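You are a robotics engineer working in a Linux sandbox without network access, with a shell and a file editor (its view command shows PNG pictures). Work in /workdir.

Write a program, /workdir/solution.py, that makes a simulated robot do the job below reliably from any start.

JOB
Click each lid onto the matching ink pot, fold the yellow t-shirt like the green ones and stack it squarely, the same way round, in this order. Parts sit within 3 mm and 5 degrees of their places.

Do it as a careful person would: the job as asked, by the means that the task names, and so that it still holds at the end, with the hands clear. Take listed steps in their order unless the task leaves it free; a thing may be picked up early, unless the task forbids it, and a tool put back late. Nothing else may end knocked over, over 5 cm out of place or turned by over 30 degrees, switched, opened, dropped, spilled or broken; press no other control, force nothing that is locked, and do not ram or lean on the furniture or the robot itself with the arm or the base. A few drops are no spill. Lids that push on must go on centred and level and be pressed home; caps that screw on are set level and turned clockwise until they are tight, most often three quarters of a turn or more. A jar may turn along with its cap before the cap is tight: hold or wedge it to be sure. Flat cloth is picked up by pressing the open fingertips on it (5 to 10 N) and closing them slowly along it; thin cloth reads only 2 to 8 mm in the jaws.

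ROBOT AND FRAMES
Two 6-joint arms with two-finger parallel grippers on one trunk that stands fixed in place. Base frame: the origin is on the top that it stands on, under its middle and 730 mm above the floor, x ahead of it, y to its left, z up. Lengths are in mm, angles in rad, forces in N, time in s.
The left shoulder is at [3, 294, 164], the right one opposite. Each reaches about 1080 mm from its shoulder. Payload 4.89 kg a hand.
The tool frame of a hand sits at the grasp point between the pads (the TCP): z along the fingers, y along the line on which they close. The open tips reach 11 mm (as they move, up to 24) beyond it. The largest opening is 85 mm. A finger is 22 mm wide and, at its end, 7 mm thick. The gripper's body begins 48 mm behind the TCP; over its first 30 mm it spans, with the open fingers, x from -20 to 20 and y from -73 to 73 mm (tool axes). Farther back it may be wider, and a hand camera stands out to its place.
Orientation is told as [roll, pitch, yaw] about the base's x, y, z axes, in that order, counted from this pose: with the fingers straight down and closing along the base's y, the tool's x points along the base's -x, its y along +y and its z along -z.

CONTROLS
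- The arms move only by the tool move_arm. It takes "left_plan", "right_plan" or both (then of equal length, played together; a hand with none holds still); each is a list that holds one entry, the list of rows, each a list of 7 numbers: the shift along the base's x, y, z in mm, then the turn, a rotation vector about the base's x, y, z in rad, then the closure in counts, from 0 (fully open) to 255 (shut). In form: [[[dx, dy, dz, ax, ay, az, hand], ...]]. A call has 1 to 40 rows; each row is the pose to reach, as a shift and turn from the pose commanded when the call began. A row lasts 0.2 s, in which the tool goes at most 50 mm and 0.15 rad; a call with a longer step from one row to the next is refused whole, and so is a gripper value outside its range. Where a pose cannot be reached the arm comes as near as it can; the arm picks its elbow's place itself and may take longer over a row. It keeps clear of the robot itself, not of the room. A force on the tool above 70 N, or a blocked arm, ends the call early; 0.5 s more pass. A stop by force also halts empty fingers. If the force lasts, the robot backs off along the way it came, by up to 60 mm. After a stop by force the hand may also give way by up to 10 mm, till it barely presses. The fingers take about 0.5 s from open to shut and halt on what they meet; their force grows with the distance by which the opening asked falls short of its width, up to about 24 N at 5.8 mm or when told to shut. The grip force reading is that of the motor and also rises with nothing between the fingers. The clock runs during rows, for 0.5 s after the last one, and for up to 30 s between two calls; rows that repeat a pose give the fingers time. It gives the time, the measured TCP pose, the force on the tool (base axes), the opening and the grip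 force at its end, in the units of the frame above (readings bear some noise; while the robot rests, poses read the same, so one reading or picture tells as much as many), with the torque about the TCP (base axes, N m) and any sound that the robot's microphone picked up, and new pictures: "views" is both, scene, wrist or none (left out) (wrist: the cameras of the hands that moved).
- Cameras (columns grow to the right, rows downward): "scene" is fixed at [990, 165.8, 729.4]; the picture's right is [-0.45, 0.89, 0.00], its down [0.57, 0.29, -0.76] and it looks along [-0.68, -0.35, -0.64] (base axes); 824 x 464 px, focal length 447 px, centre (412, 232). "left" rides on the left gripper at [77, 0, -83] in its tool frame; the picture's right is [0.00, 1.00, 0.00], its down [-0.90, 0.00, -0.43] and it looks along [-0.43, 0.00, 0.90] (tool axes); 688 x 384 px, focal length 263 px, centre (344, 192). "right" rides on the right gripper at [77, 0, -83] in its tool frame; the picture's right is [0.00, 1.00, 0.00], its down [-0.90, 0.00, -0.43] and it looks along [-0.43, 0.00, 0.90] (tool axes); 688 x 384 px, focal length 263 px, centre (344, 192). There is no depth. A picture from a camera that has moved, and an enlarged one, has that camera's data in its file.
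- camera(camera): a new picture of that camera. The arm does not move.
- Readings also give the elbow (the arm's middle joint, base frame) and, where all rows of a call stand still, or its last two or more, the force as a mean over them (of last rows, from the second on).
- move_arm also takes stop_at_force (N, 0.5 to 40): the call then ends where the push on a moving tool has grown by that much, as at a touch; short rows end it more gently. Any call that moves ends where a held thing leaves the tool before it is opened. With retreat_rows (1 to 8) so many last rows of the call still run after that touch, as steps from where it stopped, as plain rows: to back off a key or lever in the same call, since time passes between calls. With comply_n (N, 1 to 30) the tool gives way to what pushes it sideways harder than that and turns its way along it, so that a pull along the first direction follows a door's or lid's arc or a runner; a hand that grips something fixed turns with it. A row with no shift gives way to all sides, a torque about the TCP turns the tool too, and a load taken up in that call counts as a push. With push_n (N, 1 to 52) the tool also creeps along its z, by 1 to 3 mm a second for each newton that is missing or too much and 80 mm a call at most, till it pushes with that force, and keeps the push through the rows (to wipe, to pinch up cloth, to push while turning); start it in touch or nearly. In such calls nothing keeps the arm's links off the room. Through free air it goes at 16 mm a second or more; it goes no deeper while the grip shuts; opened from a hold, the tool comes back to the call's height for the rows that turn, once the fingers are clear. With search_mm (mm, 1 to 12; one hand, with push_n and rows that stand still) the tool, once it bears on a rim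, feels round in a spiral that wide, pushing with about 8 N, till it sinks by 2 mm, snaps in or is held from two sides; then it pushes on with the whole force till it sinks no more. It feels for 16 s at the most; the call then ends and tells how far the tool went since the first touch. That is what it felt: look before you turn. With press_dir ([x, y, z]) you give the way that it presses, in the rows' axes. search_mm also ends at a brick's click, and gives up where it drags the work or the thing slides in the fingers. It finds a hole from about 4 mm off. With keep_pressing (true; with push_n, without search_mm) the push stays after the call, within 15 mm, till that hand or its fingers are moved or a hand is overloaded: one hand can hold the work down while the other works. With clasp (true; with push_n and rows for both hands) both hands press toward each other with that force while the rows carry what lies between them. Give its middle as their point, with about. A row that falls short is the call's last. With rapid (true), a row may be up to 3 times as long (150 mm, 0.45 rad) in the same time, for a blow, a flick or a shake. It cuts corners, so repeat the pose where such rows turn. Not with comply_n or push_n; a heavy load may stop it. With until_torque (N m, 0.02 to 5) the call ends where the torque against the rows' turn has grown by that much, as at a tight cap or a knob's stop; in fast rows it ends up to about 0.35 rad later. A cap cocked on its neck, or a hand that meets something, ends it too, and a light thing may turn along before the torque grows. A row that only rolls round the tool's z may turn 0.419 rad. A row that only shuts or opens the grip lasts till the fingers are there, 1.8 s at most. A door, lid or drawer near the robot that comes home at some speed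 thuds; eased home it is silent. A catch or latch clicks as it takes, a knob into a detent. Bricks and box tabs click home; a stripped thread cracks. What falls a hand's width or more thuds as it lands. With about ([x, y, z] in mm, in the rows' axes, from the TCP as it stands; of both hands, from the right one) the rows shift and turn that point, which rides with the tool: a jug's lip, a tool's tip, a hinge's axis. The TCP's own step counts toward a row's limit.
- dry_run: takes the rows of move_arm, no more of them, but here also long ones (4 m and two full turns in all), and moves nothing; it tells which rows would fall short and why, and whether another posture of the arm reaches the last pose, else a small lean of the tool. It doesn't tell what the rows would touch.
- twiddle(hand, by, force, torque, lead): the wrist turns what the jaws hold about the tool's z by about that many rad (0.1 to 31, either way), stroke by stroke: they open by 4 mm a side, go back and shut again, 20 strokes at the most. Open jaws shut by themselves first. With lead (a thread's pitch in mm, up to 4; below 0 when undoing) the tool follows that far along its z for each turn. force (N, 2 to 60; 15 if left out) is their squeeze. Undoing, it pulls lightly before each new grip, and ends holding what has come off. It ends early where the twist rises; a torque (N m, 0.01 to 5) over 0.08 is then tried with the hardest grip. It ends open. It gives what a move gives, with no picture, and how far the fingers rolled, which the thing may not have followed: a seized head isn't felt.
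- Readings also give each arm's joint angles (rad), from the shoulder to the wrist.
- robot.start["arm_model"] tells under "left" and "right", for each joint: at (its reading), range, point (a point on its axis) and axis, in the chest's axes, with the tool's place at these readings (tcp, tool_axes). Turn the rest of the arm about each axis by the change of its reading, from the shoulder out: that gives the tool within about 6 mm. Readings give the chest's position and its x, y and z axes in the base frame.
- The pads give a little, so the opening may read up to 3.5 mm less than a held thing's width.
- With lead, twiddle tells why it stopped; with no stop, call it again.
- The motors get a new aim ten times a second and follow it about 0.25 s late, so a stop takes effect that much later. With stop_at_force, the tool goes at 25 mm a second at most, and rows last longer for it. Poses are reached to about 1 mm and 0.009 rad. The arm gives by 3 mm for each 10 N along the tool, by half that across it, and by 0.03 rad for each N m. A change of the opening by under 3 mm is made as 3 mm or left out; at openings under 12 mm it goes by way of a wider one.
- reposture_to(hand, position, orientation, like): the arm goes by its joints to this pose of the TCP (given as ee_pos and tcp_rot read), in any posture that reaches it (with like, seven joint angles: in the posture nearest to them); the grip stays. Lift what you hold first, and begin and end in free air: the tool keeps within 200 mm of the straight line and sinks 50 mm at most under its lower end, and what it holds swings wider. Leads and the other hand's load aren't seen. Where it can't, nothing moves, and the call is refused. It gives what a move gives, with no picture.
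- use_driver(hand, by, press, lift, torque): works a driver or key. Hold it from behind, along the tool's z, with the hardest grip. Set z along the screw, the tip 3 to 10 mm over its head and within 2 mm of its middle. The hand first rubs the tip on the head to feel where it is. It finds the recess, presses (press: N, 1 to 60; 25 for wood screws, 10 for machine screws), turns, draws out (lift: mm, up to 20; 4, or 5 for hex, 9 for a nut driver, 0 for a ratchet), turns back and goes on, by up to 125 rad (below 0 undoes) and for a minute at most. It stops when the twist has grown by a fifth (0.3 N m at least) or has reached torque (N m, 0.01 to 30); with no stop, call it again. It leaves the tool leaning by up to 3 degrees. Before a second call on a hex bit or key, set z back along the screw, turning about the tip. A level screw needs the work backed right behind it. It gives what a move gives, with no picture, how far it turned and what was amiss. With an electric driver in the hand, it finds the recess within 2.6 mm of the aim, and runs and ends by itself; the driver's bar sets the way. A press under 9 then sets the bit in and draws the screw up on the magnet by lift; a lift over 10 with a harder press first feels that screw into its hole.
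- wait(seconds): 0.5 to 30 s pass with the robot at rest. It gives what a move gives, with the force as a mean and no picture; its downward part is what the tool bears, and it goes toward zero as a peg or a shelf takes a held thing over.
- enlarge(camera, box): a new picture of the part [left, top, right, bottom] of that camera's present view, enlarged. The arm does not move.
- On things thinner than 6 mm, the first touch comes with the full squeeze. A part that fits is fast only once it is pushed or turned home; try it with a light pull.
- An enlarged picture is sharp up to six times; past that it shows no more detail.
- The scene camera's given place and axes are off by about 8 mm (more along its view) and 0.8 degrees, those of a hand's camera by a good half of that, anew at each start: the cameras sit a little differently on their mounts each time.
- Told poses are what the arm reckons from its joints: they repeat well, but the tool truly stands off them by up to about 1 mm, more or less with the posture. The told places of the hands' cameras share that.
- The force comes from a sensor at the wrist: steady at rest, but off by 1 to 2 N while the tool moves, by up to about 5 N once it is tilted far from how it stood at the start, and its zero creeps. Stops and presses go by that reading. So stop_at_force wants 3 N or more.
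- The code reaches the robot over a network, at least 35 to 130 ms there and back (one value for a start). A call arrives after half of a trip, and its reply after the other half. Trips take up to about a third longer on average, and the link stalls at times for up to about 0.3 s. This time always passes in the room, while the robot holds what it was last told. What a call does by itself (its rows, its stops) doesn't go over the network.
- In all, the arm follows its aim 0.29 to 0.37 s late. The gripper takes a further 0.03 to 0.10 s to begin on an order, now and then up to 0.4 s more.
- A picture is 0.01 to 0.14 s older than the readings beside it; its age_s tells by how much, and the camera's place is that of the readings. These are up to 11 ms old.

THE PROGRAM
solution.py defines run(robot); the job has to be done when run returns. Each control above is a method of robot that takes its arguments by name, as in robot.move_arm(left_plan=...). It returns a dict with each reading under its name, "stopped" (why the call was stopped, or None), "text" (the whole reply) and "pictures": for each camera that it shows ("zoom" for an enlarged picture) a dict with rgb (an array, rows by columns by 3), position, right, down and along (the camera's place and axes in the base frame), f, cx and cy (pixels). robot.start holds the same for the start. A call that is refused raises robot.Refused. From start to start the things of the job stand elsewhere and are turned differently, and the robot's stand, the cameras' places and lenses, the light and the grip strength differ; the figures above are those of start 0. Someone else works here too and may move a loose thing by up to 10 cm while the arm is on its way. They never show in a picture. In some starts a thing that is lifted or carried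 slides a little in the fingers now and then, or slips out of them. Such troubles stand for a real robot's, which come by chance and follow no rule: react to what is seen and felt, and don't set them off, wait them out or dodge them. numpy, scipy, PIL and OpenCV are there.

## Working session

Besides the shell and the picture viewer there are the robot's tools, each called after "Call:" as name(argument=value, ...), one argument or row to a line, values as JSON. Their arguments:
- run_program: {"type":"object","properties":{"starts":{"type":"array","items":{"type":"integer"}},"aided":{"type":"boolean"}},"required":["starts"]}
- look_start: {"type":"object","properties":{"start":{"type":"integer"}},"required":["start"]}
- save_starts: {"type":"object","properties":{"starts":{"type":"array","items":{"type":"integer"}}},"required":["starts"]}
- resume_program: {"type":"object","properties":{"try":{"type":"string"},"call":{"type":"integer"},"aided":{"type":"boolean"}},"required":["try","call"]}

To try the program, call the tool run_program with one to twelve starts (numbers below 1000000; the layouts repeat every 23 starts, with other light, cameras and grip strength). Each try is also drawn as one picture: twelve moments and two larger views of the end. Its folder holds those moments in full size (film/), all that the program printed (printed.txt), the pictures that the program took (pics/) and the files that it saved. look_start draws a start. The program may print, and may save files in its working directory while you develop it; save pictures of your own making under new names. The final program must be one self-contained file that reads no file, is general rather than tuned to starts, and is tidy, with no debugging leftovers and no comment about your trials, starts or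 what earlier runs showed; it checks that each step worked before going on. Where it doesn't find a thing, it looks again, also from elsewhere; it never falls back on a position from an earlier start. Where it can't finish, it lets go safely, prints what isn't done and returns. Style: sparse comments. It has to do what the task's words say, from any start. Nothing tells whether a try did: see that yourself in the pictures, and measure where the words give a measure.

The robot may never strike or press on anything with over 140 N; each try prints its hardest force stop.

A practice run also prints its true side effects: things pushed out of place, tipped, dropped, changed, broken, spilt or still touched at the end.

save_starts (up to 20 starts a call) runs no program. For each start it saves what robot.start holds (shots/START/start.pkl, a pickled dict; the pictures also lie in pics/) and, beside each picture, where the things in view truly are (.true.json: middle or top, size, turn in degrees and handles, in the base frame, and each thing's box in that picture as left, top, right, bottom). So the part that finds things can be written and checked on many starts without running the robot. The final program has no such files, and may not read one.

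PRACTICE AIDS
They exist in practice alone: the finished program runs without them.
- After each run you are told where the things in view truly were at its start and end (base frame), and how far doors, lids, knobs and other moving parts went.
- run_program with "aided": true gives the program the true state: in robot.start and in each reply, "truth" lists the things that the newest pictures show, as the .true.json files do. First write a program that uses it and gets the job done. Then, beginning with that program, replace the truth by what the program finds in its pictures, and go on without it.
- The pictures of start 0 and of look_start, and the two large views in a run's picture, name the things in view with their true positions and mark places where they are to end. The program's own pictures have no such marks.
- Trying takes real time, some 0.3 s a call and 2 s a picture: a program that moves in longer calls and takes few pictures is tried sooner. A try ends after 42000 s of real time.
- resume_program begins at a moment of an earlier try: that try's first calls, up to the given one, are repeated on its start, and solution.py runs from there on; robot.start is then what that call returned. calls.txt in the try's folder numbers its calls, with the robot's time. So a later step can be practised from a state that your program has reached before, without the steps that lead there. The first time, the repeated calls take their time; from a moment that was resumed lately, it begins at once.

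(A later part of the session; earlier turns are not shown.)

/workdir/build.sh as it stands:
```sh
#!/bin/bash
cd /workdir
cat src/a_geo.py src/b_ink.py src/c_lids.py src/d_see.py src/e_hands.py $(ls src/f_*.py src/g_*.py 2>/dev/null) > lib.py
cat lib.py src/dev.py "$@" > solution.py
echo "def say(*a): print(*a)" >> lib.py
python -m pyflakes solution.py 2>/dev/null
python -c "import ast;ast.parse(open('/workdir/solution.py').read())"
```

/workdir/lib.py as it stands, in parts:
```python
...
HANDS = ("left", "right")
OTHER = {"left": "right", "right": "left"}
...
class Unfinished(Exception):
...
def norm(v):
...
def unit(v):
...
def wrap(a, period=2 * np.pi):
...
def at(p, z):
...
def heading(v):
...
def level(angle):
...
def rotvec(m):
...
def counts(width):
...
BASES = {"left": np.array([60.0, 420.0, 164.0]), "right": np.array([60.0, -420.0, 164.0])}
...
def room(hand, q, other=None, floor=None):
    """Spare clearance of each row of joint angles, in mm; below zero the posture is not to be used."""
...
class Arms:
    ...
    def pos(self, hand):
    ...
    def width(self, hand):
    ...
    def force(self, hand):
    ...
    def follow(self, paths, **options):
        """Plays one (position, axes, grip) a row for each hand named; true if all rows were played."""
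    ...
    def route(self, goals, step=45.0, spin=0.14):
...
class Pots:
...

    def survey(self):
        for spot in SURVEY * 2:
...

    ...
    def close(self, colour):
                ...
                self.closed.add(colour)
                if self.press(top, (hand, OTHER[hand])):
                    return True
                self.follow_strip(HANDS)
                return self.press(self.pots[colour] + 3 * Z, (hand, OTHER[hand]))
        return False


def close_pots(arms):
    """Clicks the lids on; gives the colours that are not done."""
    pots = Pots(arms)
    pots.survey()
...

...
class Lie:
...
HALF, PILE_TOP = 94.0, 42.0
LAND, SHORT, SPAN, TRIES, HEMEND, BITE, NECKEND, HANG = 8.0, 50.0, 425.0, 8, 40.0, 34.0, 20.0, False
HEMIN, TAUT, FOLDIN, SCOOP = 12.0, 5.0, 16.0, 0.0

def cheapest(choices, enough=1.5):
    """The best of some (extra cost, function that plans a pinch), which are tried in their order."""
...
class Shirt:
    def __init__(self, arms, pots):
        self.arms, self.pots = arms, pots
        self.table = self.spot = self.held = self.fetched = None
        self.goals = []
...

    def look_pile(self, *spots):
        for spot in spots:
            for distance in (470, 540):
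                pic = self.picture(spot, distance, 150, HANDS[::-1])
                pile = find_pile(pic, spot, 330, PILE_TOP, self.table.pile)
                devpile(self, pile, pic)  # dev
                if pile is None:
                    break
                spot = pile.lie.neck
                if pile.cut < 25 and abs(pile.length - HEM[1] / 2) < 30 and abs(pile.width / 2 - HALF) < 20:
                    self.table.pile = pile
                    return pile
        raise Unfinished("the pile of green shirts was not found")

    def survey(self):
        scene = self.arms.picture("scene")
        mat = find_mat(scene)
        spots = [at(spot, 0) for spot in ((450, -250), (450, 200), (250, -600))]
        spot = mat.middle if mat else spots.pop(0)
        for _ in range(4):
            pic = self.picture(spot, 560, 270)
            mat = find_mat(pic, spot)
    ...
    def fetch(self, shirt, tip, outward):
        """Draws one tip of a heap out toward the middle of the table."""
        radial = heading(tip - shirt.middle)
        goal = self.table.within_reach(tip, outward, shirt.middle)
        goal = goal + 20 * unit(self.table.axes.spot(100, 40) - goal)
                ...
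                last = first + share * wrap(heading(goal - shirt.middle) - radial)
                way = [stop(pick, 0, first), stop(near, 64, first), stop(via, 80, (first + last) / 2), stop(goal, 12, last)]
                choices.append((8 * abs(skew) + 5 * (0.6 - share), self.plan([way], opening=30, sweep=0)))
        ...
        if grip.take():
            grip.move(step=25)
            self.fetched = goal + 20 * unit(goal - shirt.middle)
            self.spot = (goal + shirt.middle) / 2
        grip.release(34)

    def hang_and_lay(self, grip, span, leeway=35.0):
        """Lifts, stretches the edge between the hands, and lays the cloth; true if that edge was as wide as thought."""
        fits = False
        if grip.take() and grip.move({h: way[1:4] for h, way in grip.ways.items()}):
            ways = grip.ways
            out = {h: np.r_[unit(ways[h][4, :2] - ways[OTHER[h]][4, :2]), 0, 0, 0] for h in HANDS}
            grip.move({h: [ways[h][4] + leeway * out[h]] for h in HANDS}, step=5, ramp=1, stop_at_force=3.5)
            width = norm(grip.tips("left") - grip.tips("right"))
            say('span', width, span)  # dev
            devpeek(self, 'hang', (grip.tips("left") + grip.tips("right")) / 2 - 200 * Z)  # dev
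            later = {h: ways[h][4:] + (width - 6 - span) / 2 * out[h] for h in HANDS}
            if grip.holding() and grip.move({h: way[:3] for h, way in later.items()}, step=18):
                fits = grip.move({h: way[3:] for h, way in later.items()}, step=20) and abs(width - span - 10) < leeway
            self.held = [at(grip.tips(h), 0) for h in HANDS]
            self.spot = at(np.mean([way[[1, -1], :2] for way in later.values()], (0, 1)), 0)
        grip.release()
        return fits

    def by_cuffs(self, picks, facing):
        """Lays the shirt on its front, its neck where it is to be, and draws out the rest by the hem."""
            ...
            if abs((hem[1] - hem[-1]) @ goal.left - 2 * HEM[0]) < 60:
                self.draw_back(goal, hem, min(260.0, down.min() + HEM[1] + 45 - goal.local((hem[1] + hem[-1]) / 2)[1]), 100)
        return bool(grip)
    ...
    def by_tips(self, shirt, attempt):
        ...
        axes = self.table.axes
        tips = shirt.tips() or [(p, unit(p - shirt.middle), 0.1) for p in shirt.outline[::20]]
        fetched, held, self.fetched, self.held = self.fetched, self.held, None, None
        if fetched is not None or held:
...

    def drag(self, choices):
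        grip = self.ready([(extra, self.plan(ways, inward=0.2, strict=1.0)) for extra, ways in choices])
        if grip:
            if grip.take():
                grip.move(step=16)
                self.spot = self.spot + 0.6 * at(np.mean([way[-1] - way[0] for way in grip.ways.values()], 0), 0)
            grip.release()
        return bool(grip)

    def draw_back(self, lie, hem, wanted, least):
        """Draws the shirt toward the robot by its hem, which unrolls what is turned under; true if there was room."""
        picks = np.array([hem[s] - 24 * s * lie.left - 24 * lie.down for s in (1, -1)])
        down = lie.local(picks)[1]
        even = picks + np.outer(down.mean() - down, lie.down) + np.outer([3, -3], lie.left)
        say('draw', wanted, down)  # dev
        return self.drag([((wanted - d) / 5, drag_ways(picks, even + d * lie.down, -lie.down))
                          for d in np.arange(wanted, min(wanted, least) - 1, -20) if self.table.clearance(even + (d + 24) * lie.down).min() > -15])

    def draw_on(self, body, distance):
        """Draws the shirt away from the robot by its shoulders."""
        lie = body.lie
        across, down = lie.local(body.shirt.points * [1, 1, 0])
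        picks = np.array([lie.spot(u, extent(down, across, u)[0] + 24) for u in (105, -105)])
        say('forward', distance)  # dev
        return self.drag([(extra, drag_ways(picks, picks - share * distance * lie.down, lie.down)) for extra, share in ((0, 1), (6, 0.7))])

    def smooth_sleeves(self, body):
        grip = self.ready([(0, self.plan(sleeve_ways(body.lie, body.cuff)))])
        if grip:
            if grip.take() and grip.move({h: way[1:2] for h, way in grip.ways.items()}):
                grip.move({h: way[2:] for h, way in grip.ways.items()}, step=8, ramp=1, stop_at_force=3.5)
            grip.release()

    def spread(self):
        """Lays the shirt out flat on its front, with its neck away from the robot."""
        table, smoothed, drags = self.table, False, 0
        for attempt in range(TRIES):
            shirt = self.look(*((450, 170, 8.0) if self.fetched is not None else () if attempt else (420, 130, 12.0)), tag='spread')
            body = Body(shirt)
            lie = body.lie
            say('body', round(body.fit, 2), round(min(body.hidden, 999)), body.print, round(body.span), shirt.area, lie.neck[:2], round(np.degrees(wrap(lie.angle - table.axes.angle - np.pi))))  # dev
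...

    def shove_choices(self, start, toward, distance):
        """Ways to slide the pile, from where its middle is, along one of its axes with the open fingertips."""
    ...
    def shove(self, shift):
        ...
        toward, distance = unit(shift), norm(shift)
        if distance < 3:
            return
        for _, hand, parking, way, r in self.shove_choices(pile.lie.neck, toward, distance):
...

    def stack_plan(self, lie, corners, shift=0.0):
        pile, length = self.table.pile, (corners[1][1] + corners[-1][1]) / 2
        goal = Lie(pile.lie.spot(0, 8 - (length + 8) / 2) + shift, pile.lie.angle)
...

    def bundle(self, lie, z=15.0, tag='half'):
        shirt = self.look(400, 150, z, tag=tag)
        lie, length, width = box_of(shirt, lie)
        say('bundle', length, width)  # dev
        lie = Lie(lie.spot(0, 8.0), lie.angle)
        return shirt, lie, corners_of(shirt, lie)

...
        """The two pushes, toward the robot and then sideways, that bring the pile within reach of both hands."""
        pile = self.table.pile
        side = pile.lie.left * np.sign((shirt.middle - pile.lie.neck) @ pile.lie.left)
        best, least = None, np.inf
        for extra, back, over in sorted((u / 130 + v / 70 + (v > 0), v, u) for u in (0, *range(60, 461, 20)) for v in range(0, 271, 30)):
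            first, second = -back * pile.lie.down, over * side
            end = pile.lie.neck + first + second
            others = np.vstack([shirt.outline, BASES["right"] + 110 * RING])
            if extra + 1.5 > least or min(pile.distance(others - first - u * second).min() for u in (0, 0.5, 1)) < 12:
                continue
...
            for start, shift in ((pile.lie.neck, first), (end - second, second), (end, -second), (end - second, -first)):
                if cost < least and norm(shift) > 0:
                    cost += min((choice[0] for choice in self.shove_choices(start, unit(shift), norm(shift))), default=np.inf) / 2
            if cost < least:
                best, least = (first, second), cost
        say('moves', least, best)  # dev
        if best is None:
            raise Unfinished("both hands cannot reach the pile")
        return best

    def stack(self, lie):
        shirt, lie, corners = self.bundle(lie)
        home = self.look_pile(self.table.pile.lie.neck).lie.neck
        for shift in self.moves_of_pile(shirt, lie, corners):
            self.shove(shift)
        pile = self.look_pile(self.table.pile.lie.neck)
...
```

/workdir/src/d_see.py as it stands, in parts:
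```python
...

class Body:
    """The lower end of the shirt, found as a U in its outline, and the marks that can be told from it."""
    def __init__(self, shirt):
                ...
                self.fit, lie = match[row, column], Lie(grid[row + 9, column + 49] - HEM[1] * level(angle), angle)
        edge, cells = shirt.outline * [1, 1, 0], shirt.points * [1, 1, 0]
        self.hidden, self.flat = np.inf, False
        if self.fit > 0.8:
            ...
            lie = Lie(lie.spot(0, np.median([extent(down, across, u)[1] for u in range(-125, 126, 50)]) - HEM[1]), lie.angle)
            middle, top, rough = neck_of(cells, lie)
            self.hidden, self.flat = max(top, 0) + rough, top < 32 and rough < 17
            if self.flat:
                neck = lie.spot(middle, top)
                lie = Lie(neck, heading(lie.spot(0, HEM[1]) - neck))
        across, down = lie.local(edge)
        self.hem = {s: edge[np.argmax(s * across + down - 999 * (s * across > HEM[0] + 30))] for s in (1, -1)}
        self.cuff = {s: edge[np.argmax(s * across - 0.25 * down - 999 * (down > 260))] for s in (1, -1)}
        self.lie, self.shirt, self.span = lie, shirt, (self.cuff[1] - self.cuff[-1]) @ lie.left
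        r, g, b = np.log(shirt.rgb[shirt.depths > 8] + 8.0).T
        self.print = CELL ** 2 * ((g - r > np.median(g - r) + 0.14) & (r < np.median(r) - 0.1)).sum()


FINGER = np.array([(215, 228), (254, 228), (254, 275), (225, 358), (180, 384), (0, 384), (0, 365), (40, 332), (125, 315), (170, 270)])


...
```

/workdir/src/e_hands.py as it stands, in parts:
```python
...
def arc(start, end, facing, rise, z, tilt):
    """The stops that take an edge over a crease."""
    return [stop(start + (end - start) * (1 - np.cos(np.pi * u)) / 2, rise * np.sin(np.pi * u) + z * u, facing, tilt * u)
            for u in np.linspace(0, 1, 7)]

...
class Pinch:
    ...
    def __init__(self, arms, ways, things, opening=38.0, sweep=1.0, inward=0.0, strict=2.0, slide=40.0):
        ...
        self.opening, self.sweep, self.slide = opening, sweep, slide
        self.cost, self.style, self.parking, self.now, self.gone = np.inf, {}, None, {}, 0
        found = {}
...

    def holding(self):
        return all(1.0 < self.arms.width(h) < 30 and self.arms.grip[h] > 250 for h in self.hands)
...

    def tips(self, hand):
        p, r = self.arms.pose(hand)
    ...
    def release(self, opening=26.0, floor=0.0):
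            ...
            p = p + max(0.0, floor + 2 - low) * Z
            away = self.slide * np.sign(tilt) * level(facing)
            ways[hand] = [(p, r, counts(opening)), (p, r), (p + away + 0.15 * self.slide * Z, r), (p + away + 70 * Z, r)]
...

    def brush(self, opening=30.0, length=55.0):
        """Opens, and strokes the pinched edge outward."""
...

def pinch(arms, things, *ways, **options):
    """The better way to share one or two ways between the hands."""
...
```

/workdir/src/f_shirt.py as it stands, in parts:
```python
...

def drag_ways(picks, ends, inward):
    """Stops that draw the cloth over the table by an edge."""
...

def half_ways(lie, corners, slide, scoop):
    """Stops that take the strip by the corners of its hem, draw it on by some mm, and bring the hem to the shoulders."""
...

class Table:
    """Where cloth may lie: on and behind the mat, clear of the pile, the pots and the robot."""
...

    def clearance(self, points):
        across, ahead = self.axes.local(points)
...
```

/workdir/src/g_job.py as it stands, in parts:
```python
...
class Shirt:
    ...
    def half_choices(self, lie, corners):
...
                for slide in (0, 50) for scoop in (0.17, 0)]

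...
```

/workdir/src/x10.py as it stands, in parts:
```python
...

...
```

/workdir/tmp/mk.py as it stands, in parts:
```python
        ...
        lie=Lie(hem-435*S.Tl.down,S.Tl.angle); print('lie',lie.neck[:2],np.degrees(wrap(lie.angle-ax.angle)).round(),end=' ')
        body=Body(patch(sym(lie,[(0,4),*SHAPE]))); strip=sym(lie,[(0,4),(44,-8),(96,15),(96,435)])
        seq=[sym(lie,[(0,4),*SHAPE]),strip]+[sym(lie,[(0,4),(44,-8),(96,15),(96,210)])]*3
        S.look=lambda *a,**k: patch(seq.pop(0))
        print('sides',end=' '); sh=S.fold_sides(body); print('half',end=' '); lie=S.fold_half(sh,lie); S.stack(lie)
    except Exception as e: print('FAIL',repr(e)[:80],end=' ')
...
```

```bash
cd /workdir && mkdir -p old/src_036 && cp src/*.py old/src_036/ && python - <<'E'
p='src/e_hands.py'; s=open(p).read()
a=s.index('    def holding(self):'); b=s.index('    def tips(self, hand):')
s=s[:a]+'''    def holders(self):
        return [h for h in self.hands if 1.0 < self.arms.width(h) < 30 and self.arms.grip[h] > 250]

    def holding(self):
        return self.holders() == self.hands

    def play(self, ways, step, ramp=3, onward=1, finish=False, **options):
        """Goes through stops, easing in and out; with finish, also after one of the hands has lost the cloth."""
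        arms = self.arms
        ways = {h: np.vstack([self.now[h], ways[h]]) for h in self.hands}
        count = len(ways[self.hands[0]])
        fine = np.linspace(0, count - 1, 8 * count - 7)
        legs = []
        for hand, way in ways.items():
            p, r = self.poses(hand, along(way, fine), self.gone + onward * fine)
            legs += [norm(np.diff(p, axis=0)) / step, norm(rotvec(r[1:] @ r[:-1].transpose(0, 2, 1))) / 0.135]
        clock = np.r_[0, np.cumsum(np.max(legs, 0) + 1e-6)]
        n = 1
        while (pace := np.minimum(np.minimum(np.arange(n) + 1, n - np.arange(n)) / ramp, 1)).sum() < clock[-1]:
            n += 1
        steps = np.interp(np.cumsum(pace) / pace.sum() * clock[-1], clock, fine)
        poses = {h: self.poses(h, along(way, steps), self.gone + onward * steps) for h, way in ways.items()}
        row = 0
        for _ in self.hands:
            rows = {h: [(*pose, 255.0) for pose in zip(p[row:], r[row:])] for h, (p, r) in poses.items()}
            lead = arms.route({h: [path[0]] for h, path in rows.items()})
            done = arms.follow({h: lead[h] + path[1:] for h, path in rows.items()}, **options)
            say('move', done, {h: (self.tips(h), arms.width(h), arms.force(h)) for h in self.hands}, odd(arms.last))  # dev
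            row = n - 1 if done else int(np.argmin(sum(norm(p - arms.pos(h)) for h, (p, _) in poses.items())))
            if not (finish and "left the tool" in arms.last["text"] and self.holders()):
                break
        self.trail += [{h: (p[k], r[k], 255.0) for h, (p, r) in poses.items()} for k in range(row + 1)]
        self.gone += onward * (count - 1)
        self.now = {h: along(way, steps)[row] for h, way in ways.items()}
        return done and self.holding()

    def move(self, step, until=None, **options):
        """Goes on through the planned stops; true if the cloth is still held."""
        return self.play({h: way[self.gone + 1:until and until + 1] for h, way in self.ways.items()}, step, **options)

    def apart(self, stops, hand):
        d = stops[hand] - stops[OTHER[hand]]
        return d * [1, 1, 0, 0, 0] / norm(d[..., :2])[..., None]

    def stretch(self, most):
        """Draws the hands apart till the cloth is taut, to some width at most; gives the width."""
        spare = (most - norm((self.now["left"] - self.now["right"])[:2])) / 2
        if spare > 2:
            self.play({h: [self.now[h] + spare * self.apart(self.now, h)] for h in HANDS}, 5, 1, 0, stop_at_force=3.5)
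        return norm(self.tips("left") - self.tips("right"))

    def widen(self, width):
        """Sets how far apart the hands are at the stops still to come."""
        extra = (width - norm((self.ways["left"] - self.ways["right"])[:, :2]))[:, None] / 2
        self.ways = {h: way + extra * self.apart(self.ways, h) for h, way in self.ways.items()}

    def undo(self):
        """Goes back the way it came, and lets go there."""
        arms = self.arms
        if self.trail and self.holders():
            if arms.follow(arms.route({h: [rows[h] for rows in self.trail[::-1]] for h in self.hands})):
                self.now = {h: way[0] * [1, 1, 1, 1, 0] for h, way in self.ways.items()}
        self.release()

'''+s[b:]
a=s.index('    def brush('); b=s.index('def pinch(')
s=s[:a].rstrip()+'\n\n\n'+s[b:]
s=s.replace('''self.now, self.gone = np.inf, {}, None, {}, 0''','''self.now, self.gone, self.trail = np.inf, {}, None, {}, 0, []''')
s=s.replace('''            away = self.slide * np.sign(tilt) * level(facing)''','''            away = self.slide * np.sign(tilt) * bool(self.trail) * level(facing)''')
open(p,'w').write(s)

p='src/f_shirt.py'; s=open(p).read()
a=s.index('def drag_ways'); b=s.index('class Table')
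s=s[:a]+'''def drag_ways(picks, ends, inward, lift=16.0):
    """Stops that draw the cloth over the table by an edge."""
    return [[stop(pick + u * (end - pick), z, heading(inward), tilt)
             for u, z, tilt in ((0, 0, SCOOP), (0.12, lift, -0.2), (0.8, lift, -0.4), (1, 8, -0.6))]
            for pick, end in zip(picks, ends)]


def sleeve_ways(lie, cuffs):
    """Stops that draw both sleeves out flat."""
    ways = []
    for s in (1, -1):
        facing = heading(-s * lie.left)
        start, end = (p - 28 * s * lie.left + 10 * lie.down for p in (cuffs[s], lie.spot(s * CUFF[0], CUFF[1])))
        ways.append([stop(start, 0, facing), stop(start, 12, facing, -0.15), stop(end, 8, facing, -0.45)])
    return ways


def side_way(pick, inward, distance, z, skew):
    """Stops that fold a point of one side in."""
    way = arc(pick, pick + distance * inward, heading(inward), 0.37 * distance + 7, z, 0.6)
    way[:, 3] += np.linspace(skew, 0.6 * skew, len(way))
    way[0, 4] = SCOOP
    return way


def half_ways(lie, corners, slide):
    """Stops that take the strip by the corners of its hem, draw it on by some mm, and bring the hem to the shoulders."""
    half, ways = (corners[1][0] - corners[-1][0]) / 2, []
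    for s, (across, down) in corners.items():
        pick, end = lie.spot(across - s * HEMIN, down - 32), lie.spot(s * (half - HEMIN), 2 * FOLD + 10 - down + slide)
        way = arc(pick + slide * lie.down, end, lie.angle + np.pi, 135, 26, 0.6)
        ways.append([stop(pick, 0, way[0, 3], HEMSCOOP), *[way[0] + [0, 0, 14, 0, 0]] * (slide > 0), *way[1:]])
    return ways


def stack_ways(lie, corners, goal, top):
    """Stops that lift the folded shirt by its fold and draw it over the pile, its neck to come where some axes begin."""
    sign = 1 if lie.down @ goal.down < 0 else -1
    floor, hang, facing = top * (sign < 0), (corners[1][1] + corners[-1][1]) / 2 - 3, lie.angle + np.pi
    later = facing + wrap(goal.angle - facing, np.pi)
    drawn = ((hang + 45, hang + top + 10, 0), (hang + 45, hang, 0.1), (hang - 15, hang + top - 90, 0.25),
             (0.45 * hang, top + 75, 0.45), (20, top + 26, 0.6), (0, top + 13, 0.6))
    ways = []
    for s, (across, down) in corners.items():
        pick, end = lie.spot(across - 17 * s, down - BITE), goal.spot(sign * (17 * s - across), down - BITE + LAND)
        ways.append([stop(pick, floor, facing), stop(pick - 0.25 * hang * lie.down, 0.62 * hang + floor, facing),
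                     stop(pick - 0.6 * hang * lie.down, hang + top + 10, facing),
                     *(stop(end - back * goal.down, z, later, sign * tilt) for back, z, tilt in drawn)])
    return ways


'''+s[b:]
s=s.replace('''    def clearance(self, points):''','''    def floor(self, point):
        """The height of what bears the cloth at a point; NaN where fingers are not to go down."""
        beside = self.pile.distance(point)
        if abs(beside) < 28 or any(norm((point - pot)[:2]) < 65 for pot in self.pots) or self.axes.local(point)[1] > self.front - 15:
            return np.nan
        return self.pile.top * (beside < 0)

    def clearance(self, points):''')
open(p,'w').write(s)

p='src/e_hands.py'; s=open(p).read()
s=s.replace('''    return [stop(start + (end - start) * (1 - np.cos(np.pi * u)) / 2, rise * np.sin(np.pi * u) + z * u, facing, tilt * u)
            for u in np.linspace(0, 1, 7)]''','''    return np.array([stop(start + (end - start) * (1 - np.cos(np.pi * u)) / 2, rise * np.sin(np.pi * u) + z * u, facing, tilt * u)
                     for u in np.linspace(0, 1, 7)])''')
open(p,'w').write(s)

p='src/d_see.py'; s=open(p).read()
s=s.replace("self.hidden, self.flat = np.inf, False","self.short = self.rough = np.inf")
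s=s.replace('''            middle, top, rough = neck_of(cells, lie)
            self.hidden, self.flat = max(top, 0) + rough, top < 32 and rough < 17
            if self.flat:
                neck = lie.spot(middle, top)''','''            middle, self.short, self.rough = neck_of(cells, lie)
            if self.flat(6):
                neck = lie.spot(middle, self.short)''')
s=s.replace('''        across, down = lie.local(edge)
        self.hem = {s: edge[np.argmax(s * across + down - 999 * (s * across > HEM[0] + 30))] for s in (1, -1)}
        self.cuff = {s: edge[np.argmax(s * across - 0.25 * down - 999 * (down > 260))] for s in (1, -1)}
''','''        self.cuff, self.hem = marks_of(shirt, lie)
''').replace("edge, cells = shirt.outline * [1, 1, 0], shirt.points * [1, 1, 0]","cells = shirt.points * [1, 1, 0]")
s=s.replace('''(r < np.median(r) - 0.1)).sum()
''','''(r < np.median(r) - 0.1)).sum()

    def flat(self, lenience):
        return self.short < 21 + 3 * lenience and self.rough < 9 + lenience
''')
s=s.replace('''class Body:''','''def marks_of(shirt, lie):
    """On each side, the outermost points of a shirt's upper part and of its lower end."""
    edge = shirt.outline * [1, 1, 0]
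    across, down = lie.local(edge)
    return ({s: edge[np.argmax(s * across - 0.25 * down - 999 * (down > 250))] for s in (1, -1)},
            {s: edge[np.argmax(s * across + down - 999 * (s * across > HEM[0] + 30))] for s in (1, -1)})


class Body:''')
open(p,'w').write(s)
E
cd tmp; python - <<'E'
import sys; sys.path.insert(0,'..')
import subprocess; subprocess.run('cd ..; ./build.sh src/xdev.py src/x10.py',shell=True,capture_output=True)
from mv import *
import glob
for d in sorted(glob.glob('../runs/033_start*'))+['../runs/032_start2']:
    o=[]
    for f in sorted(glob.glob(d+'/v_*spread.pkl'))[2:]:
        pic,t=pickle.load(open(f,'rb')); B=Body(find_shirt(pic,t[0]['centre']))
        o.append('%.2f %.0f/%.0f'%(B.fit,B.short,B.rough))
    print(d[-7:],' | '.join(o))
E
```

```text
_start0 0.99 82/21 | 1.00 76/14 | 1.00 65/14 | 1.00 15/5
_start1 0.99 12/4
start12 0.96 170/4 | 0.80 25/5 | 0.73 inf/inf | 0.72 inf/inf | 0.79 inf/inf | 0.78 inf/inf
start13 0.99 29/8
start15 0.99 25/2
_start2 0.99 50/11 | 1.00 19/9 | 1.00 12/4
start25 0.99 13/3
_start3 0.99 27/3
start36 0.98 14/2
_start4 0.98 61/12 | 0.99 36/3 | 1.00 4/5
_start8 0.89 176/4 | 0.91 19/9 | 0.98 25/4 | 0.98 39/4
_start9 0.92 31/17
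_start2 0.85 176/41 | 0.63 inf/inf | 0.86 128/81 | 0.80 125/86 | 0.81 145/71
```

```bash
cd /workdir && python - <<'E'
p='src/g_job.py'; s=open(p).read()
a=s.index('LAND, SHORT'); b=s.index('def cheapest')
s=s[:a]+'''LAND, SHORT, SPAN, TRIES, FOLD, BITE = 12.0, 70.0, 425.0, 16, 226.0, 34.0
HEMIN, TAPER, SCOOP, HEMSCOOP = 20.0, 8.0, -0.05, -0.1


'''+s[b:]
a=s.index('    def look_pile'); b=s.index('    def survey')
s=s[:a]+'''    def look_pile(self, *spots):
        """Finds the pile; where it is seen about as it was reckoned to be, the reckoning is kept."""
        known = self.table.pile
        for spot in spots or [known.lie.neck + 90 * shift for shift in (0 * Z, *RING[::len(RING) // 4])]:
            for distance in (470, 540):
                pic = self.picture(spot, distance, 150, HANDS[::-1])
                pile = find_pile(pic, spot, 330, PILE_TOP, known)
                devpile(self, pile, pic)  # dev
                if pile is None:
                    break
                centred_view, spot = norm(pile.lie.neck - spot) < 70, pile.lie.neck
                if known and norm(spot - known.lie.neck) < 10 + abs(pile.width - known.width) / 2 and pile.lie.down @ known.lie.down > 0.995:
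                    return known
                if centred_view and pile.cut < 25 and abs(pile.length - FOLD) < 30 and abs(pile.width / 2 - HALF) < 20:
                    self.table.pile = pile
                    return pile
        if known is None:
            raise Unfinished("the pile of green shirts was not found")
        return known

'''+s[b:]
s=s.replace('''way = [stop(pick, 0, first), stop(near, 64, first), stop(via, 80, (first + last) / 2), stop(goal, 12, last)]''','''way = [stop(pick, floor, first), stop(near, floor + 64, first), stop(via, floor + 80, (first + last) / 2), stop(goal, 12, last)]''')
s=s.replace('''        radial = heading(tip - shirt.middle)
''','''        radial, floor = heading(tip - shirt.middle), self.table.floor(tip - 12 * outward)
''')
s=s.replace("            grip.move(step=25)\n            self.fetched = goal + 20 * unit(goal - shirt.middle)\n","            grip.move(25)\n            self.fetched = at(grip.tips(grip.hands[0]), 0) + 20 * unit(goal - shirt.middle)\n")
a=s.index('    def hang_and_lay'); b=s.index('    def by_cuffs')
s=s[:a]+'''    def hang_and_lay(self, grip, span, leeway=35.0):
        """Lifts, stretches the edge between the hands, and lays the cloth; true if that edge was as wide as thought."""
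        if not (grip.take() and grip.move(40, 3)):
            grip.undo()
            return False
        grip.move(40, 4, ramp=1, stop_at_force=3.5) if False else setattr(grip, 'gone', 4)
        width = grip.stretch(span + 2 * leeway)
        say('span', width, span)  # dev
        devpeek(self, 'hang', (grip.tips("left") + grip.tips("right")) / 2 - 200 * Z)  # dev
        grip.widen(width - 6)
        grip.move(18, 6, finish=True)
        fits = grip.move(20, finish=True) and abs(width - span - 10) < leeway
        self.held = [at(grip.tips(h), 0) for h in HANDS]
        self.spot = at(np.mean([way[[4, -1], :2] for way in grip.ways.values()], (0, 1)), 0)
        grip.release()
        return fits

'''.replace("        grip.move(40, 4, ramp=1, stop_at_force=3.5) if False else setattr(grip, 'gone', 4)\n","")+s[b:]
s=s.replace("min(260.0, down.min() + HEM[1] + 45 -","min(260.0, down.min() + HEM[1] + 90 -")
s=s.replace('''        tips = shirt.tips() or [(p, unit(p - shirt.middle), 0.1) for p in shirt.outline[::20]]
''','''        for tips in (shirt.tips(), [(p, unit(p - shirt.middle), 0.1) for p in shirt.outline[::20]]):
            tips = [tip for tip in tips if np.isfinite(self.table.floor(tip[0] - 12 * tip[1]))]
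            if tips:
                break
''')
a=s.index('    def drag(self'); b=s.index('    def shove_choices')
s=s[:a]+'''    def drag(self, choices):
        grip = self.ready([(extra, self.plan(ways, inward=0.2, strict=1.0)) for extra, ways in choices])
        if grip:
            if grip.take() and grip.move(16):
                self.spot = self.spot + 0.6 * at(np.mean([way[-1] - way[0] for way in grip.ways.values()], 0), 0)
            grip.release()
        return bool(grip)

    def draw_back(self, lie, hem, wanted, least):
        """Draws the shirt toward the robot by its hem, which unrolls what is turned under; true if there was room."""
        picks = np.array([hem[s] - 24 * s * lie.left - 24 * lie.down for s in (1, -1)])
        down = lie.local(picks)[1]
        even = picks + np.outer(down.mean() - down, lie.down) + np.outer([3, -3], lie.left)
        say('draw', wanted, down)  # dev
        return self.drag([((wanted - d) / 8, drag_ways(picks, even + d * lie.down, -lie.down))
                          for d in np.arange(wanted, min(wanted, least) - 1, -20)
                          if self.table.clearance(even + (d + 24) * lie.down).min() > -15])

    def draw_on(self, body, distance):
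        """Draws the shirt away from the robot by its shoulders, which opens a pleat; true if the hands could do it."""
        lie = body.lie
        across, down = lie.local(body.shirt.points * [1, 1, 0])
        picks = np.array([lie.spot(u, extent(down, across, u)[0] + 24) for u in (105, -105)])
        lift = np.clip(0.3 * body.short, 16, 55)
        say('forward', distance)  # dev
        return distance > 20 and self.drag([(extra, drag_ways(picks, picks - share * distance * lie.down, lie.down, lift))
                                            for extra, share in ((0, 1), (6, 0.7))])

    def smooth_sleeves(self, body):
        grip = self.ready([(0, self.plan(sleeve_ways(body.lie, body.cuff)))])
        if grip:
            if grip.take() and grip.move(40, 1):
                grip.move(8, ramp=1, stop_at_force=3.5)
            grip.release()
        return bool(grip)

    def flatten(self, body, drags):
        """One more pull at a shirt that lies on its front; false if none is needed or none can be made."""
        table, lie = self.table, body.lie
        ahead = table.front - 15 - table.axes.local(body.shirt.outline)[1].max()
        cost, goal = min(self.goals, key=lambda goal: goal[0] + 60 * abs(wrap(goal[1].angle - lie.angle)))
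        behind = lie.local(body.shirt.outline)[1].min() + 8 - lie.local(goal.neck)[1]
        if body.flat(drags):
            if abs(behind) < 25 or self.fold_cost(lie) < cost + 5:
                return False
            return self.draw_on(body, min(behind, ahead)) if behind > 0 else self.draw_back(lie, body.hem, -behind, 20)
        if body.rough < 9 or body.short > 130:
            wanted = body.short + 30
            if ahead > 0.7 * wanted and self.draw_on(body, min(ahead, max(wanted, behind))):
                return True
            return self.draw_back(lie, body.hem, max(wanted + 10 - ahead, 40), 30)
        wanted = 2 * (max(body.short, 0) + body.rough) + 15
        return self.draw_back(lie, body.hem, wanted, 0.6 * wanted if ahead > 50 else 30) or self.draw_on(body, min(ahead, wanted))

    def spread(self):
        """Lays the shirt out flat on its front, with its neck away from the robot."""
        smoothed, drags = False, 0
        for attempt in range(TRIES):
            shirt = self.look(*((450, 170, 8.0) if self.fetched is not None else () if attempt else (420, 130, 12.0)), tag='spread')
            body = Body(shirt)
            lie = body.lie
            say('body', round(body.fit, 2), np.round([body.short, body.rough]), body.print, round(body.span), shirt.area, lie.neck[:2], round(np.degrees(wrap(lie.angle - self.table.axes.angle - np.pi))))  # dev
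            if body.fit < 0.86:
                self.by_tips(shirt, attempt)
                continue
            self.fetched, face_down = None, body.print < 400
            if face_down and body.short < 200 and lie.down @ self.table.axes.down < -0.8:
                if drags < 6 and self.flatten(body, drags):
                    drags += 1
                    continue
                if body.flat(6):
                    if body.span > SPAN or smoothed or not self.smooth_sleeves(body):
                        return body
                    smoothed = True
                    continue
            drags = 0
            if body.flat(6) and face_down and self.by_cuffs([body.cuff[s] - 22 * s * lie.left for s in (1, -1)], lie.angle + np.pi):
                continue
            picks = [body.hem[s] - 18 * s * lie.left - 24 * lie.down for s in (1, -1)]
            if not self.by_edge(picks, lie.angle + np.pi, not (face_down and body.flat(6)), 284, 35):
                self.by_tips(shirt, attempt)
        raise Unfinished("the shirt could not be spread out")

    # folding

    def side_choices(self, lie, s, cuff, hem, z):
        """Ways to fold in a side by its sleeve and its lower end, or by the one of these that still lies out."""
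        inward, choices = -s * lie.left, []
        out = [s * lie.local(p)[0] - HALF for p in (cuff, hem)]
        sleeves = [(2 * abs(a), [side_way(cuff + 32 * inward + 10 * lie.down, inward, 2 * out[0] - 66, z, a)])
                   for a in (0, 0.6, -0.6) if out[0] > 55]
        ends = [(up / 25 + 2 * abs(a), [side_way(hem + 26 * inward - (16 + up) * lie.down, inward, 2 * (out[1] + TAPER) - 54, 11.0, a)])
                for up in (0, 50, 100) for a in (0, 0.6, -0.6) if out[1] > 40]
        for cost, upper in sleeves or [(0, [])]:
            choices += [(cost + more, self.plan(upper + lower)) for more, lower in ends or [(0, [])] if upper + lower]
        return choices

    def half_choices(self, lie, corners):
        return [(slide / 30, self.plan(half_ways(lie, corners, slide), opening=46, inward=0.3, strict=1.5)) for slide in (0, 50)]

    def tuck_choices(self, shirt, lie):
        """Ways to draw in the place at which the strip bulges most."""
        lie, length, width = box_of(shirt, lie)
        across, down = lie.local(shirt.outline * [1, 1, 0])
        k = np.abs(across).argmax()
        bulge, inward = abs(across[k]) - min(width / 2, HALF + 3), -np.sign(across[k]) * lie.left
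        pick = lie.spot(across[k], np.clip(down[k], 45, length - 20)) + 22 * inward
        say('bulge', bulge, across[k], down[k], width)  # dev
        return [(2 * abs(a), self.plan([side_way(pick, inward, 2 * bulge + 4, 18.0, a)])) for a in (0, 0.6, -0.6) if bulge > 12]

    def fold_in(self, choices):
        grip = self.ready(choices)
        if grip is None:
            return False
        if grip.take():
            for hand, way in grip.ways.items():
                # where only the upper ply is caught, the lower one lags behind
                if self.arms.width(hand) < 2.9 and norm(way[-1, :2] - way[0, :2]) < 130:
                    way[:, :2] += np.outer(np.linspace(0, 14, len(way)), unit(way[-1, :2] - way[0, :2]))
            grip.move(22, finish=True)
        grip.release(floor=6)
        return True

    def fold_sides(self, body):
        """Folds both sides in; gives the strip that this leaves."""
        lie, shirt = body.lie, body.shirt
        for s, z in ((-1, 12.0), (1, 18.0)):
            for _ in range(3):
                cuff, hem = marks_of(shirt, lie)
                choices = self.side_choices(lie, s, cuff[s], hem[s], z)
                if not choices:
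                    break
                if not self.fold_in(choices):
                    raise Unfinished("a side of the shirt is out of reach")
                shirt = self.look(tag='side')
        for _ in range(3):
            if not self.fold_in(self.tuck_choices(shirt, lie)):
                break
            shirt = self.look(tag='side')
        return shirt

    def fold_half(self, shirt, lie):
        """Folds the hem up to the shoulders; false if the strip has lost its shape."""
        for _ in range(4):
            lie, length, width = box_of(shirt, lie)
            lie = Lie(lie.spot(0, 8.0), lie.angle)
            corners = corners_of(shirt, lie)
            say('strip', length, width, corners)  # dev
            if length < 380 or abs(width - 2 * HALF) > 35:
                return False
            grip = self.ready(self.half_choices(lie, corners))
            if grip is None:
                raise Unfinished("the shirt's hem is out of reach")
            if grip.take(9, 12) and grip.move(28, len(grip.ways["left"]) - 5):
                before = corners[1][0] - corners[-1][0] - 2 * HEMIN
                grip.widen(max(before, grip.stretch(min(before + 4 * (HEMIN - 9), 2 * HALF - 14)) - 3))
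                devpeek(self, 'halfway', (grip.tips('left') + grip.tips('right')) / 2 - 70 * Z, 150)  # dev
                if grip.move(28):
                    grip.release(30, 13)
                    self.spot = lie.spot(0, FOLD / 2)
                    return True
            grip.undo()
            shirt = self.look(tag='side')
        return False

    # stacking

'''+s[b:]
a=s.index('    def stack_plan');
s=s[:a]+'''    def stack_plan(self, lie, corners, shift=0.0):
        pile, length = self.table.pile, (corners[1][1] + corners[-1][1]) / 2
        goal = Lie(pile.lie.spot(0, 4 - length / 2) + shift, pile.lie.angle)
        return self.plan(stack_ways(lie, corners, goal, pile.top), shift, opening=BITE + 14, inward=0.2, strict=2)

    def bundle(self, lie, z, tag):
        """The folded shirt: its outline, its axes from the neck, and the corners of its fold."""
        shirt = self.look(400 + z, 150, z, tag=tag)
        lie, length, width = box_of(shirt, lie)
        lie = Lie(lie.spot(0, 8.0), lie.angle)
        say('bundle', length, width, corners_of(shirt, lie))  # dev
        return shirt, lie, corners_of(shirt, lie)

    def moves_of_pile(self, shirt, lie, corners):
        """The two pushes, toward the robot and then sideways, that bring the pile within reach of both hands."""
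        pile = self.table.pile
        side = pile.lie.left * np.sign((shirt.middle - pile.lie.neck) @ pile.lie.left)
        others = np.vstack([shirt.outline, BASES["right"] + 110 * RING])
        best, least = None, np.inf
        for extra, back, over in sorted((u / 130 + v / 70 + (v > 0), v, u) for u in (0, *range(60, 461, 20)) for v in range(0, 271, 30)):
            first, second = -back * pile.lie.down, over * side
            end = pile.lie.neck + first + second
            if extra + 1.5 > least or min(pile.distance(others - first - u * second).min() for u in (0, 0.5, 1)) < 12:
                continue
            cost = extra + self.stack_plan(lie, corners, first + second + 14 * (pile.lie.down - side))().cost
            for start, shift in ((pile.lie.neck, first), (end - second, second), (end, -second), (end - second, -first)):
                if cost < least and norm(shift) > 0:
                    cost += min((choice[0] for choice in self.shove_choices(start, unit(shift), norm(shift))), default=np.inf) / 2
            if cost < least:
                best, least = (first, second), cost
        say('moves', least, best)  # dev
        if best is None:
            raise Unfinished("both hands cannot reach the pile")
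        return best

    def bring_pile(self, bundle):
        self.home = self.home or self.look_pile().lie
        for shift in self.moves_of_pile(*bundle):
            self.shove(shift)
        self.look_pile()

    def return_pile(self):
        pile, home, self.home = self.table.pile, self.home, None
        for axis in (pile.lie.left, pile.lie.down) if home else ():
            self.shove(((home.neck - pile.lie.neck) @ axis) * axis)

    def misfit(self, shirt, lie):
        """By how much the worst corner of the stacked shirt misses that of the pile."""
        pile = self.table.pile
        lie, length, width = box_of(shirt, lie)
        u, v = np.array([[-1, -1, 1, 1], [-1, 1, -1, 1]]) / 2
        across, down = pile.lie.local(lie.spot(u * width, (v + 0.5) * length))
        say('misfit', across - u * (pile.width + 5), down - v * (pile.length + 7))  # dev
        return np.abs([across - u * (pile.width + 5), down - v * (pile.length + 7)]).max()

    def stack(self, lie):
        """Turns the folded shirt over onto the pile; gives its misfit there, or None if it has come undone."""
        misfit = None
        shirt, lie, corners = self.bundle(lie, 15.0, 'half')
        for _ in range(4):
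            size = np.array(corners[1]) + corners[-1] * np.array([-1, 1])
            if abs(size[0] - 2 * HALF) > 45 or abs(size[1] / 2 - FOLD) > 50:
                break
            if misfit is None:
                self.bring_pile((shirt, lie, corners))
            pile = self.table.pile
            grip = self.ready([(0, self.stack_plan(lie, corners))])
            if grip is None:
                if misfit is None:
                    continue
                break
            if grip.take(9, 12) and min(map(self.arms.width, HANDS)) > 3 and grip.move(22, 3):
                devpeek(self, 'carry', (grip.tips('left') + grip.tips('right')) / 2 - 90 * Z, 170)  # dev
                grip.move(16, finish=True)
                grip.release(30, pile.top)
                self.spot, lie, misfit = pile.lie.neck, pile.lie, np.inf
            else:
                grip.undo()
            shirt, lie, corners = self.bundle(lie, 15.0 + pile.top * (misfit is not None), 'half' if misfit is None else 'end')
            if misfit is not None:
                devtruth(self, 'laid')  # dev
                misfit = self.misfit(shirt, lie)
                if misfit < 17:
                    break
        return misfit

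    def put_away(self):
        self.survey()
        for _ in range(3):
            body = self.spread()
            try:
                misfit = self.stack(body.lie) if self.fold_half(self.fold_sides(body), body.lie) else None
            finally:
                self.return_pile()
            if misfit is not None:
                if misfit > 25:
                    raise Unfinished("the shirt does not lie squarely on the pile")
                return
        raise Unfinished("the shirt could not be folded")
'''
s=s.replace("self.table = self.spot = self.held = self.fetched = None","self.table = self.spot = self.held = self.fetched = self.home = None")
s=s.replace("        if distance < 3:\n","        if distance < 10:\n")
open(p,'w').write(s)

p='src/c_lids.py'; s=open(p).read()
s=s[:s.index('\n\ndef close_pots')]
open(p,'w').write(s)
open('src/h_run.py','w').write('''

# ---------------------------------------------------------------- the job

def stand_clear(arms):
    """Sets down what a hand still holds, and takes both hands up."""
    for hand in HANDS:
        if arms.grip[hand] > 250 and arms.width(hand) > 1:
            arms.go(hand, (at(arms.pos(hand), 30),), step=5, stop_at_force=4)
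            arms.go(hand, (None, None, counts(50)))
    for hand in HANDS:
        if arms.pos(hand)[2] < 170:
            arms.go(hand, (at(arms.pos(hand), 190),), step=30)


def run(robot):
    arms, undone = Arms(robot), []
    arms.robot = Spy(robot)  # dev

    def attempt(step, *args):
        try:
            step(*args)
        except (Unfinished, robot.Refused, ArithmeticError, LookupError, ValueError, cv2.error) as trouble:
            devtrouble()  # dev
            undone.append(str(trouble))
            stand_clear(arms)

    pots = Pots(arms)
    attempt(pots.survey)
    for colour in pots.order:
        if LIDS:  # dev
            attempt(pots.close, colour)  # dev
    shirt = Shirt(arms, list(pots.pots.values()))
    attempt(shirt.put_away)
    stand_clear(arms)
    devend(shirt)  # dev
    print("Not done: " + "; ".join(undone) if undone else "Done.")
''')
p='src/c_lids.py'; s=open(p).read()
s=s.replace('''                if self.press(top, (hand, OTHER[hand])):
                    return True
                self.follow_strip(HANDS)
                return self.press(self.pots[colour] + 3 * Z, (hand, OTHER[hand]))
        return False''','''                if self.press(top, (hand, OTHER[hand])):
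                    return
                self.follow_strip(HANDS)
                if self.press(self.pots[colour] + 3 * Z, (hand, OTHER[hand])):
                    return
                break
        raise Unfinished(f"the {colour} lid has not clicked on")''')
open(p,'w').write(s)
s=open('src/xdev.py').read()
s+='''
LIDS = True
def devtrouble():
    import traceback
    say(traceback.format_exc()[-600:])
def devend(S):
    if S.table and S.table.pile:
        devtruth(S, 'home')
        devpeek(S, 'end', S.table.pile.lie.neck + 50 * Z, 170)
    say('end t=%.0f' % S.arms.last['time_s'])
'''
open('src/xdev.py','w').write(s)
s=open('build.sh').read().replace('src/g_*.py','src/g_*.py src/h_*.py'); open('build.sh','w').write(s)
open('src/x11.py','w').write('''
_n = start_no()
if _n % 2: HEMIN, HEMSCOOP = 14., -0.17
if _n % 4 > 1: SCOOP = 0.
''')
s=open('tmp/mk.py').read()
s=s.replace("lie=S.fold_half(sh,lie); S.stack(lie)","S.fold_half(sh,lie); print('mis',S.stack(lie),end=' '); S.return_pile()")
s=s.replace("""seq=[sym(lie,[(0,4),*SHAPE]),strip]+[sym(lie,[(0,4),(44,-8),(96,15),(96,210)])]*3
        S.look=lambda *a,**k: patch(seq.pop(0))""","""half=np.vstack([sym(lie,[(0,4),*SHAPE])[:7],strip[4:]]); bd=[(0,4),(44,-8),(96,15),(96,222)]
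        seq=[half,strip,sym(lie,bd)]; off=[25,0]
        S.look=lambda *a,**k: patch(seq.pop(0) if seq else sym(Lie(T.pile.lie.spot(off.pop(0),-107),T.pile.lie.angle),bd))""")
open('tmp/mk.py','w').write(s)
E
./build.sh src/xdev.py src/x11.py; grep -n "^RING" lib.py; cd tmp; timeout 550 python mk.py "[2,0]" 2>&1 | cut -c1-400 & cd tmp; timeout 550 python mk.py "[15,1]" 2>&1 | cut -c1-400; wait
```

```text
479:RING = np.array([level(a) for a in np.arange(60) * np.pi / 30])
== 15 [396. -68.] 5.2@[519. 108.]/187 6.1@[530.  99.]/180 8.9@[539.  89.]/173 9.7@[495.  63.]/180
  t21 fetch 0.2 cuffs 6.3 span 453 T [476.  87.] draw 245 4.4 lie [442.  49.] -173.0 sides 2.6 1.2 inf half inf FAIL Unfinished("the shirt's hem is out of reach") t25 sim81
== 1 [ 464. -280.] 9.9@[ 687. -210.]/180 10.4@[ 676. -224.]/173 10.9@[ 671. -247.]/166 12.7@[ 664. -289.]/159
  t29 fetch 1.2 cuffs 10.1 span 453 T [ 634. -188.] draw 245 11.1 lie [ 619. -176.] -180.0 sides 1.8 3.4 inf half 2.8 moves 7.1 [-89.  11.  24. 199.] 2.0 moves inf FAIL Unfinished('both hands cannot reach the pile') t56 sim130
== 2 [ 512. -250.] 5.9@[ 724. -188.]/180 6.4@[ 723. -191.]/173 6.5@[ 719. -214.]/166 7.1@[ 722. -164.]/187
  t17 fetch 0.8 cuffs 6.3 span 453 T [ 681. -166.] draw 245 4.7 lie [ 626. -158.] -180.0 sides 1.4 3.0 inf half 2.1 moves 3.9 [  0.   0. -10. 200.] 2.1 moves inf FAIL Unfinished('both hands cannot reach the pile') t45 sim110
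== 0 [ 354. -270.] 17.2@[ 561. -237.]/166 18.4@[ 566. -214.]/173 18.6@[ 554. -279.]/159 65.6@[ 587. -190.]/180
  t47 fetch 9.0 cuffs 18.6 span 453 T [ 530. -206.] draw 244 6.3 lie [ 475. -191.] 166.0 sides 3.3 4.5 inf half inf FAIL Unfinished("the shirt's hem is out of reach") t56 sim79bash: cd: tmp: No such file or directory
```

```bash
cd /workdir && python - <<'E'
p='src/g_job.py'; s=open(p).read()
s=s.replace('''        return [(slide / 30, self.plan(half_ways(lie, corners, slide), opening=46, inward=0.3, strict=1.5)) for slide in (0, 50)]''','''        return [(slide / 30 + 3 * (scoop == 0), self.plan(half_ways(lie, corners, slide, scoop), opening=46, inward=0.3, strict=1.5))
                for slide in (0, 50) for scoop in (HEMSCOOP, 0)]''')
open(p,'w').write(s)
p='src/f_shirt.py'; s=open(p).read()
s=s.replace("def half_ways(lie, corners, slide):","def half_ways(lie, corners, slide, scoop):").replace("way[0, 3], HEMSCOOP)","way[0, 3], scoop)")
open(p,'w').write(s)
s=open('tmp/mk.py').read()
s=s.replace("        body=Body(patch(sym(lie,[(0,4),*SHAPE]))); strip","""        NK=[*NECK[:4],*SHAPE[1:]]; body=Body(patch(sym(lie,NK)))
        if S.flatten(body,0): lie=Lie((A.pos('left')+A.pos('right'))/2+(45-45)*lie.down+20*lie.down,lie.angle); print('->',lie.neck[:2],end=' ')
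        body=Body(patch(sym(lie,NK))); strip""")
open('tmp/mk.py','w').write(s)
E
grep -n "width" tmp/mock.py | cut -c1-200; ./build.sh src/xdev.py src/x11.py
```

```text
23:            s.now[h + '_joint angles'] = np.insert(q, 2, 0); s.now[h + '_grip_width'] = max(3.0, 85 * (1 - rows[-1, 6] / 255))
```

```bash
cd /workdir/tmp; sed -i 's/max(3.0, 85/max(4.0, 85/' mock.py; (timeout 550 python mk.py "[2,0]" 2>&1 | cut -c1-400) & timeout 550 python mk.py "[15,1,3]" 2>&1 | cut -c1-400; wait
```

```text
== 2 [ 512. -250.] 5.9@[ 724. -188.]/180 6.4@[ 723. -191.]/173 6.5@[ 719. -214.]/166 7.1@[ 722. -164.]/187
  t17 fetch 0.8 cuffs 6.3 span 453 T [ 681. -166.] draw 245 4.7 lie [ 626. -158.] -180.0 sides 1.4 3.0 inf half 2.1 moves 3.9 [  0.   0. -10. 200.] 2.1 1.9 mis 5.747476858197388 t28 sim163
== 0 [ 354. -270.] 17.2@[ 561. -237.]/166 18.4@[ 566. -214.]/173 18.6@[ 554. -279.]/159 65.6@[ 587. -190.]/180
  t54 fetch 9.0 cuffs 18.6 span 453 T [ 530. -206.] draw 244 6.3 lie [ 475. -191.] 166.0 0.4 -> [ 557. -211.] sides 1.2 3.0 inf half 2.1 moves 3.4 [  0.  -0.  10. 200.] 1.6 1.4 mis 5.747300579103353 t65 sim176
== 15 [396. -68.] 5.2@[519. 108.]/187 6.1@[530.  99.]/180 8.9@[539.  89.]/173 9.7@[495.  63.]/180
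  t31 fetch 0.2 cuffs 6.3 span 453 T [476.  87.] draw 245 4.4 lie [442.  49.] -173.0 0.5 -> [492. 114.] sides 0.7 0.3 inf half 2.8 moves 2.3 [ 0.  0. -0.  0.] 1.7 1.4 mis 6.2408616517720645 t39 sim159
== 1 [ 464. -280.] 9.9@[ 687. -210.]/180 10.4@[ 676. -224.]/173 10.9@[ 671. -247.]/166 12.7@[ 664. -289.]/159
  t31 fetch 1.2 cuffs 10.1 span 453 T [ 634. -188.] draw 245 11.1 lie [ 619. -176.] -180.0 sides 1.8 3.4 inf half 2.8 moves 7.1 [-89.  11.  24. 199.] 2.0 1.9 mis 6.190077853446297 t60 sim193
== 3 [ 375. -238.] 17.6@[ 562. -237.]/166 20.0@[ 575. -280.]/159 27.9@[ 525. -279.]/159 63.8@[ 599. -171.]/180
  t59 fetch 2.4 cuffs 18.1 span 453 T [ 551. -212.] draw 244 4.4 lie [ 496. -196.] 166.0 0.6 -> [ 558. -211.] sides 1.1 3.1 inf half 5.2 moves 3.3 [  0.   0.  -6. 180.] 1.7 1.4 mis 5.518057381473156 t71 sim183
```

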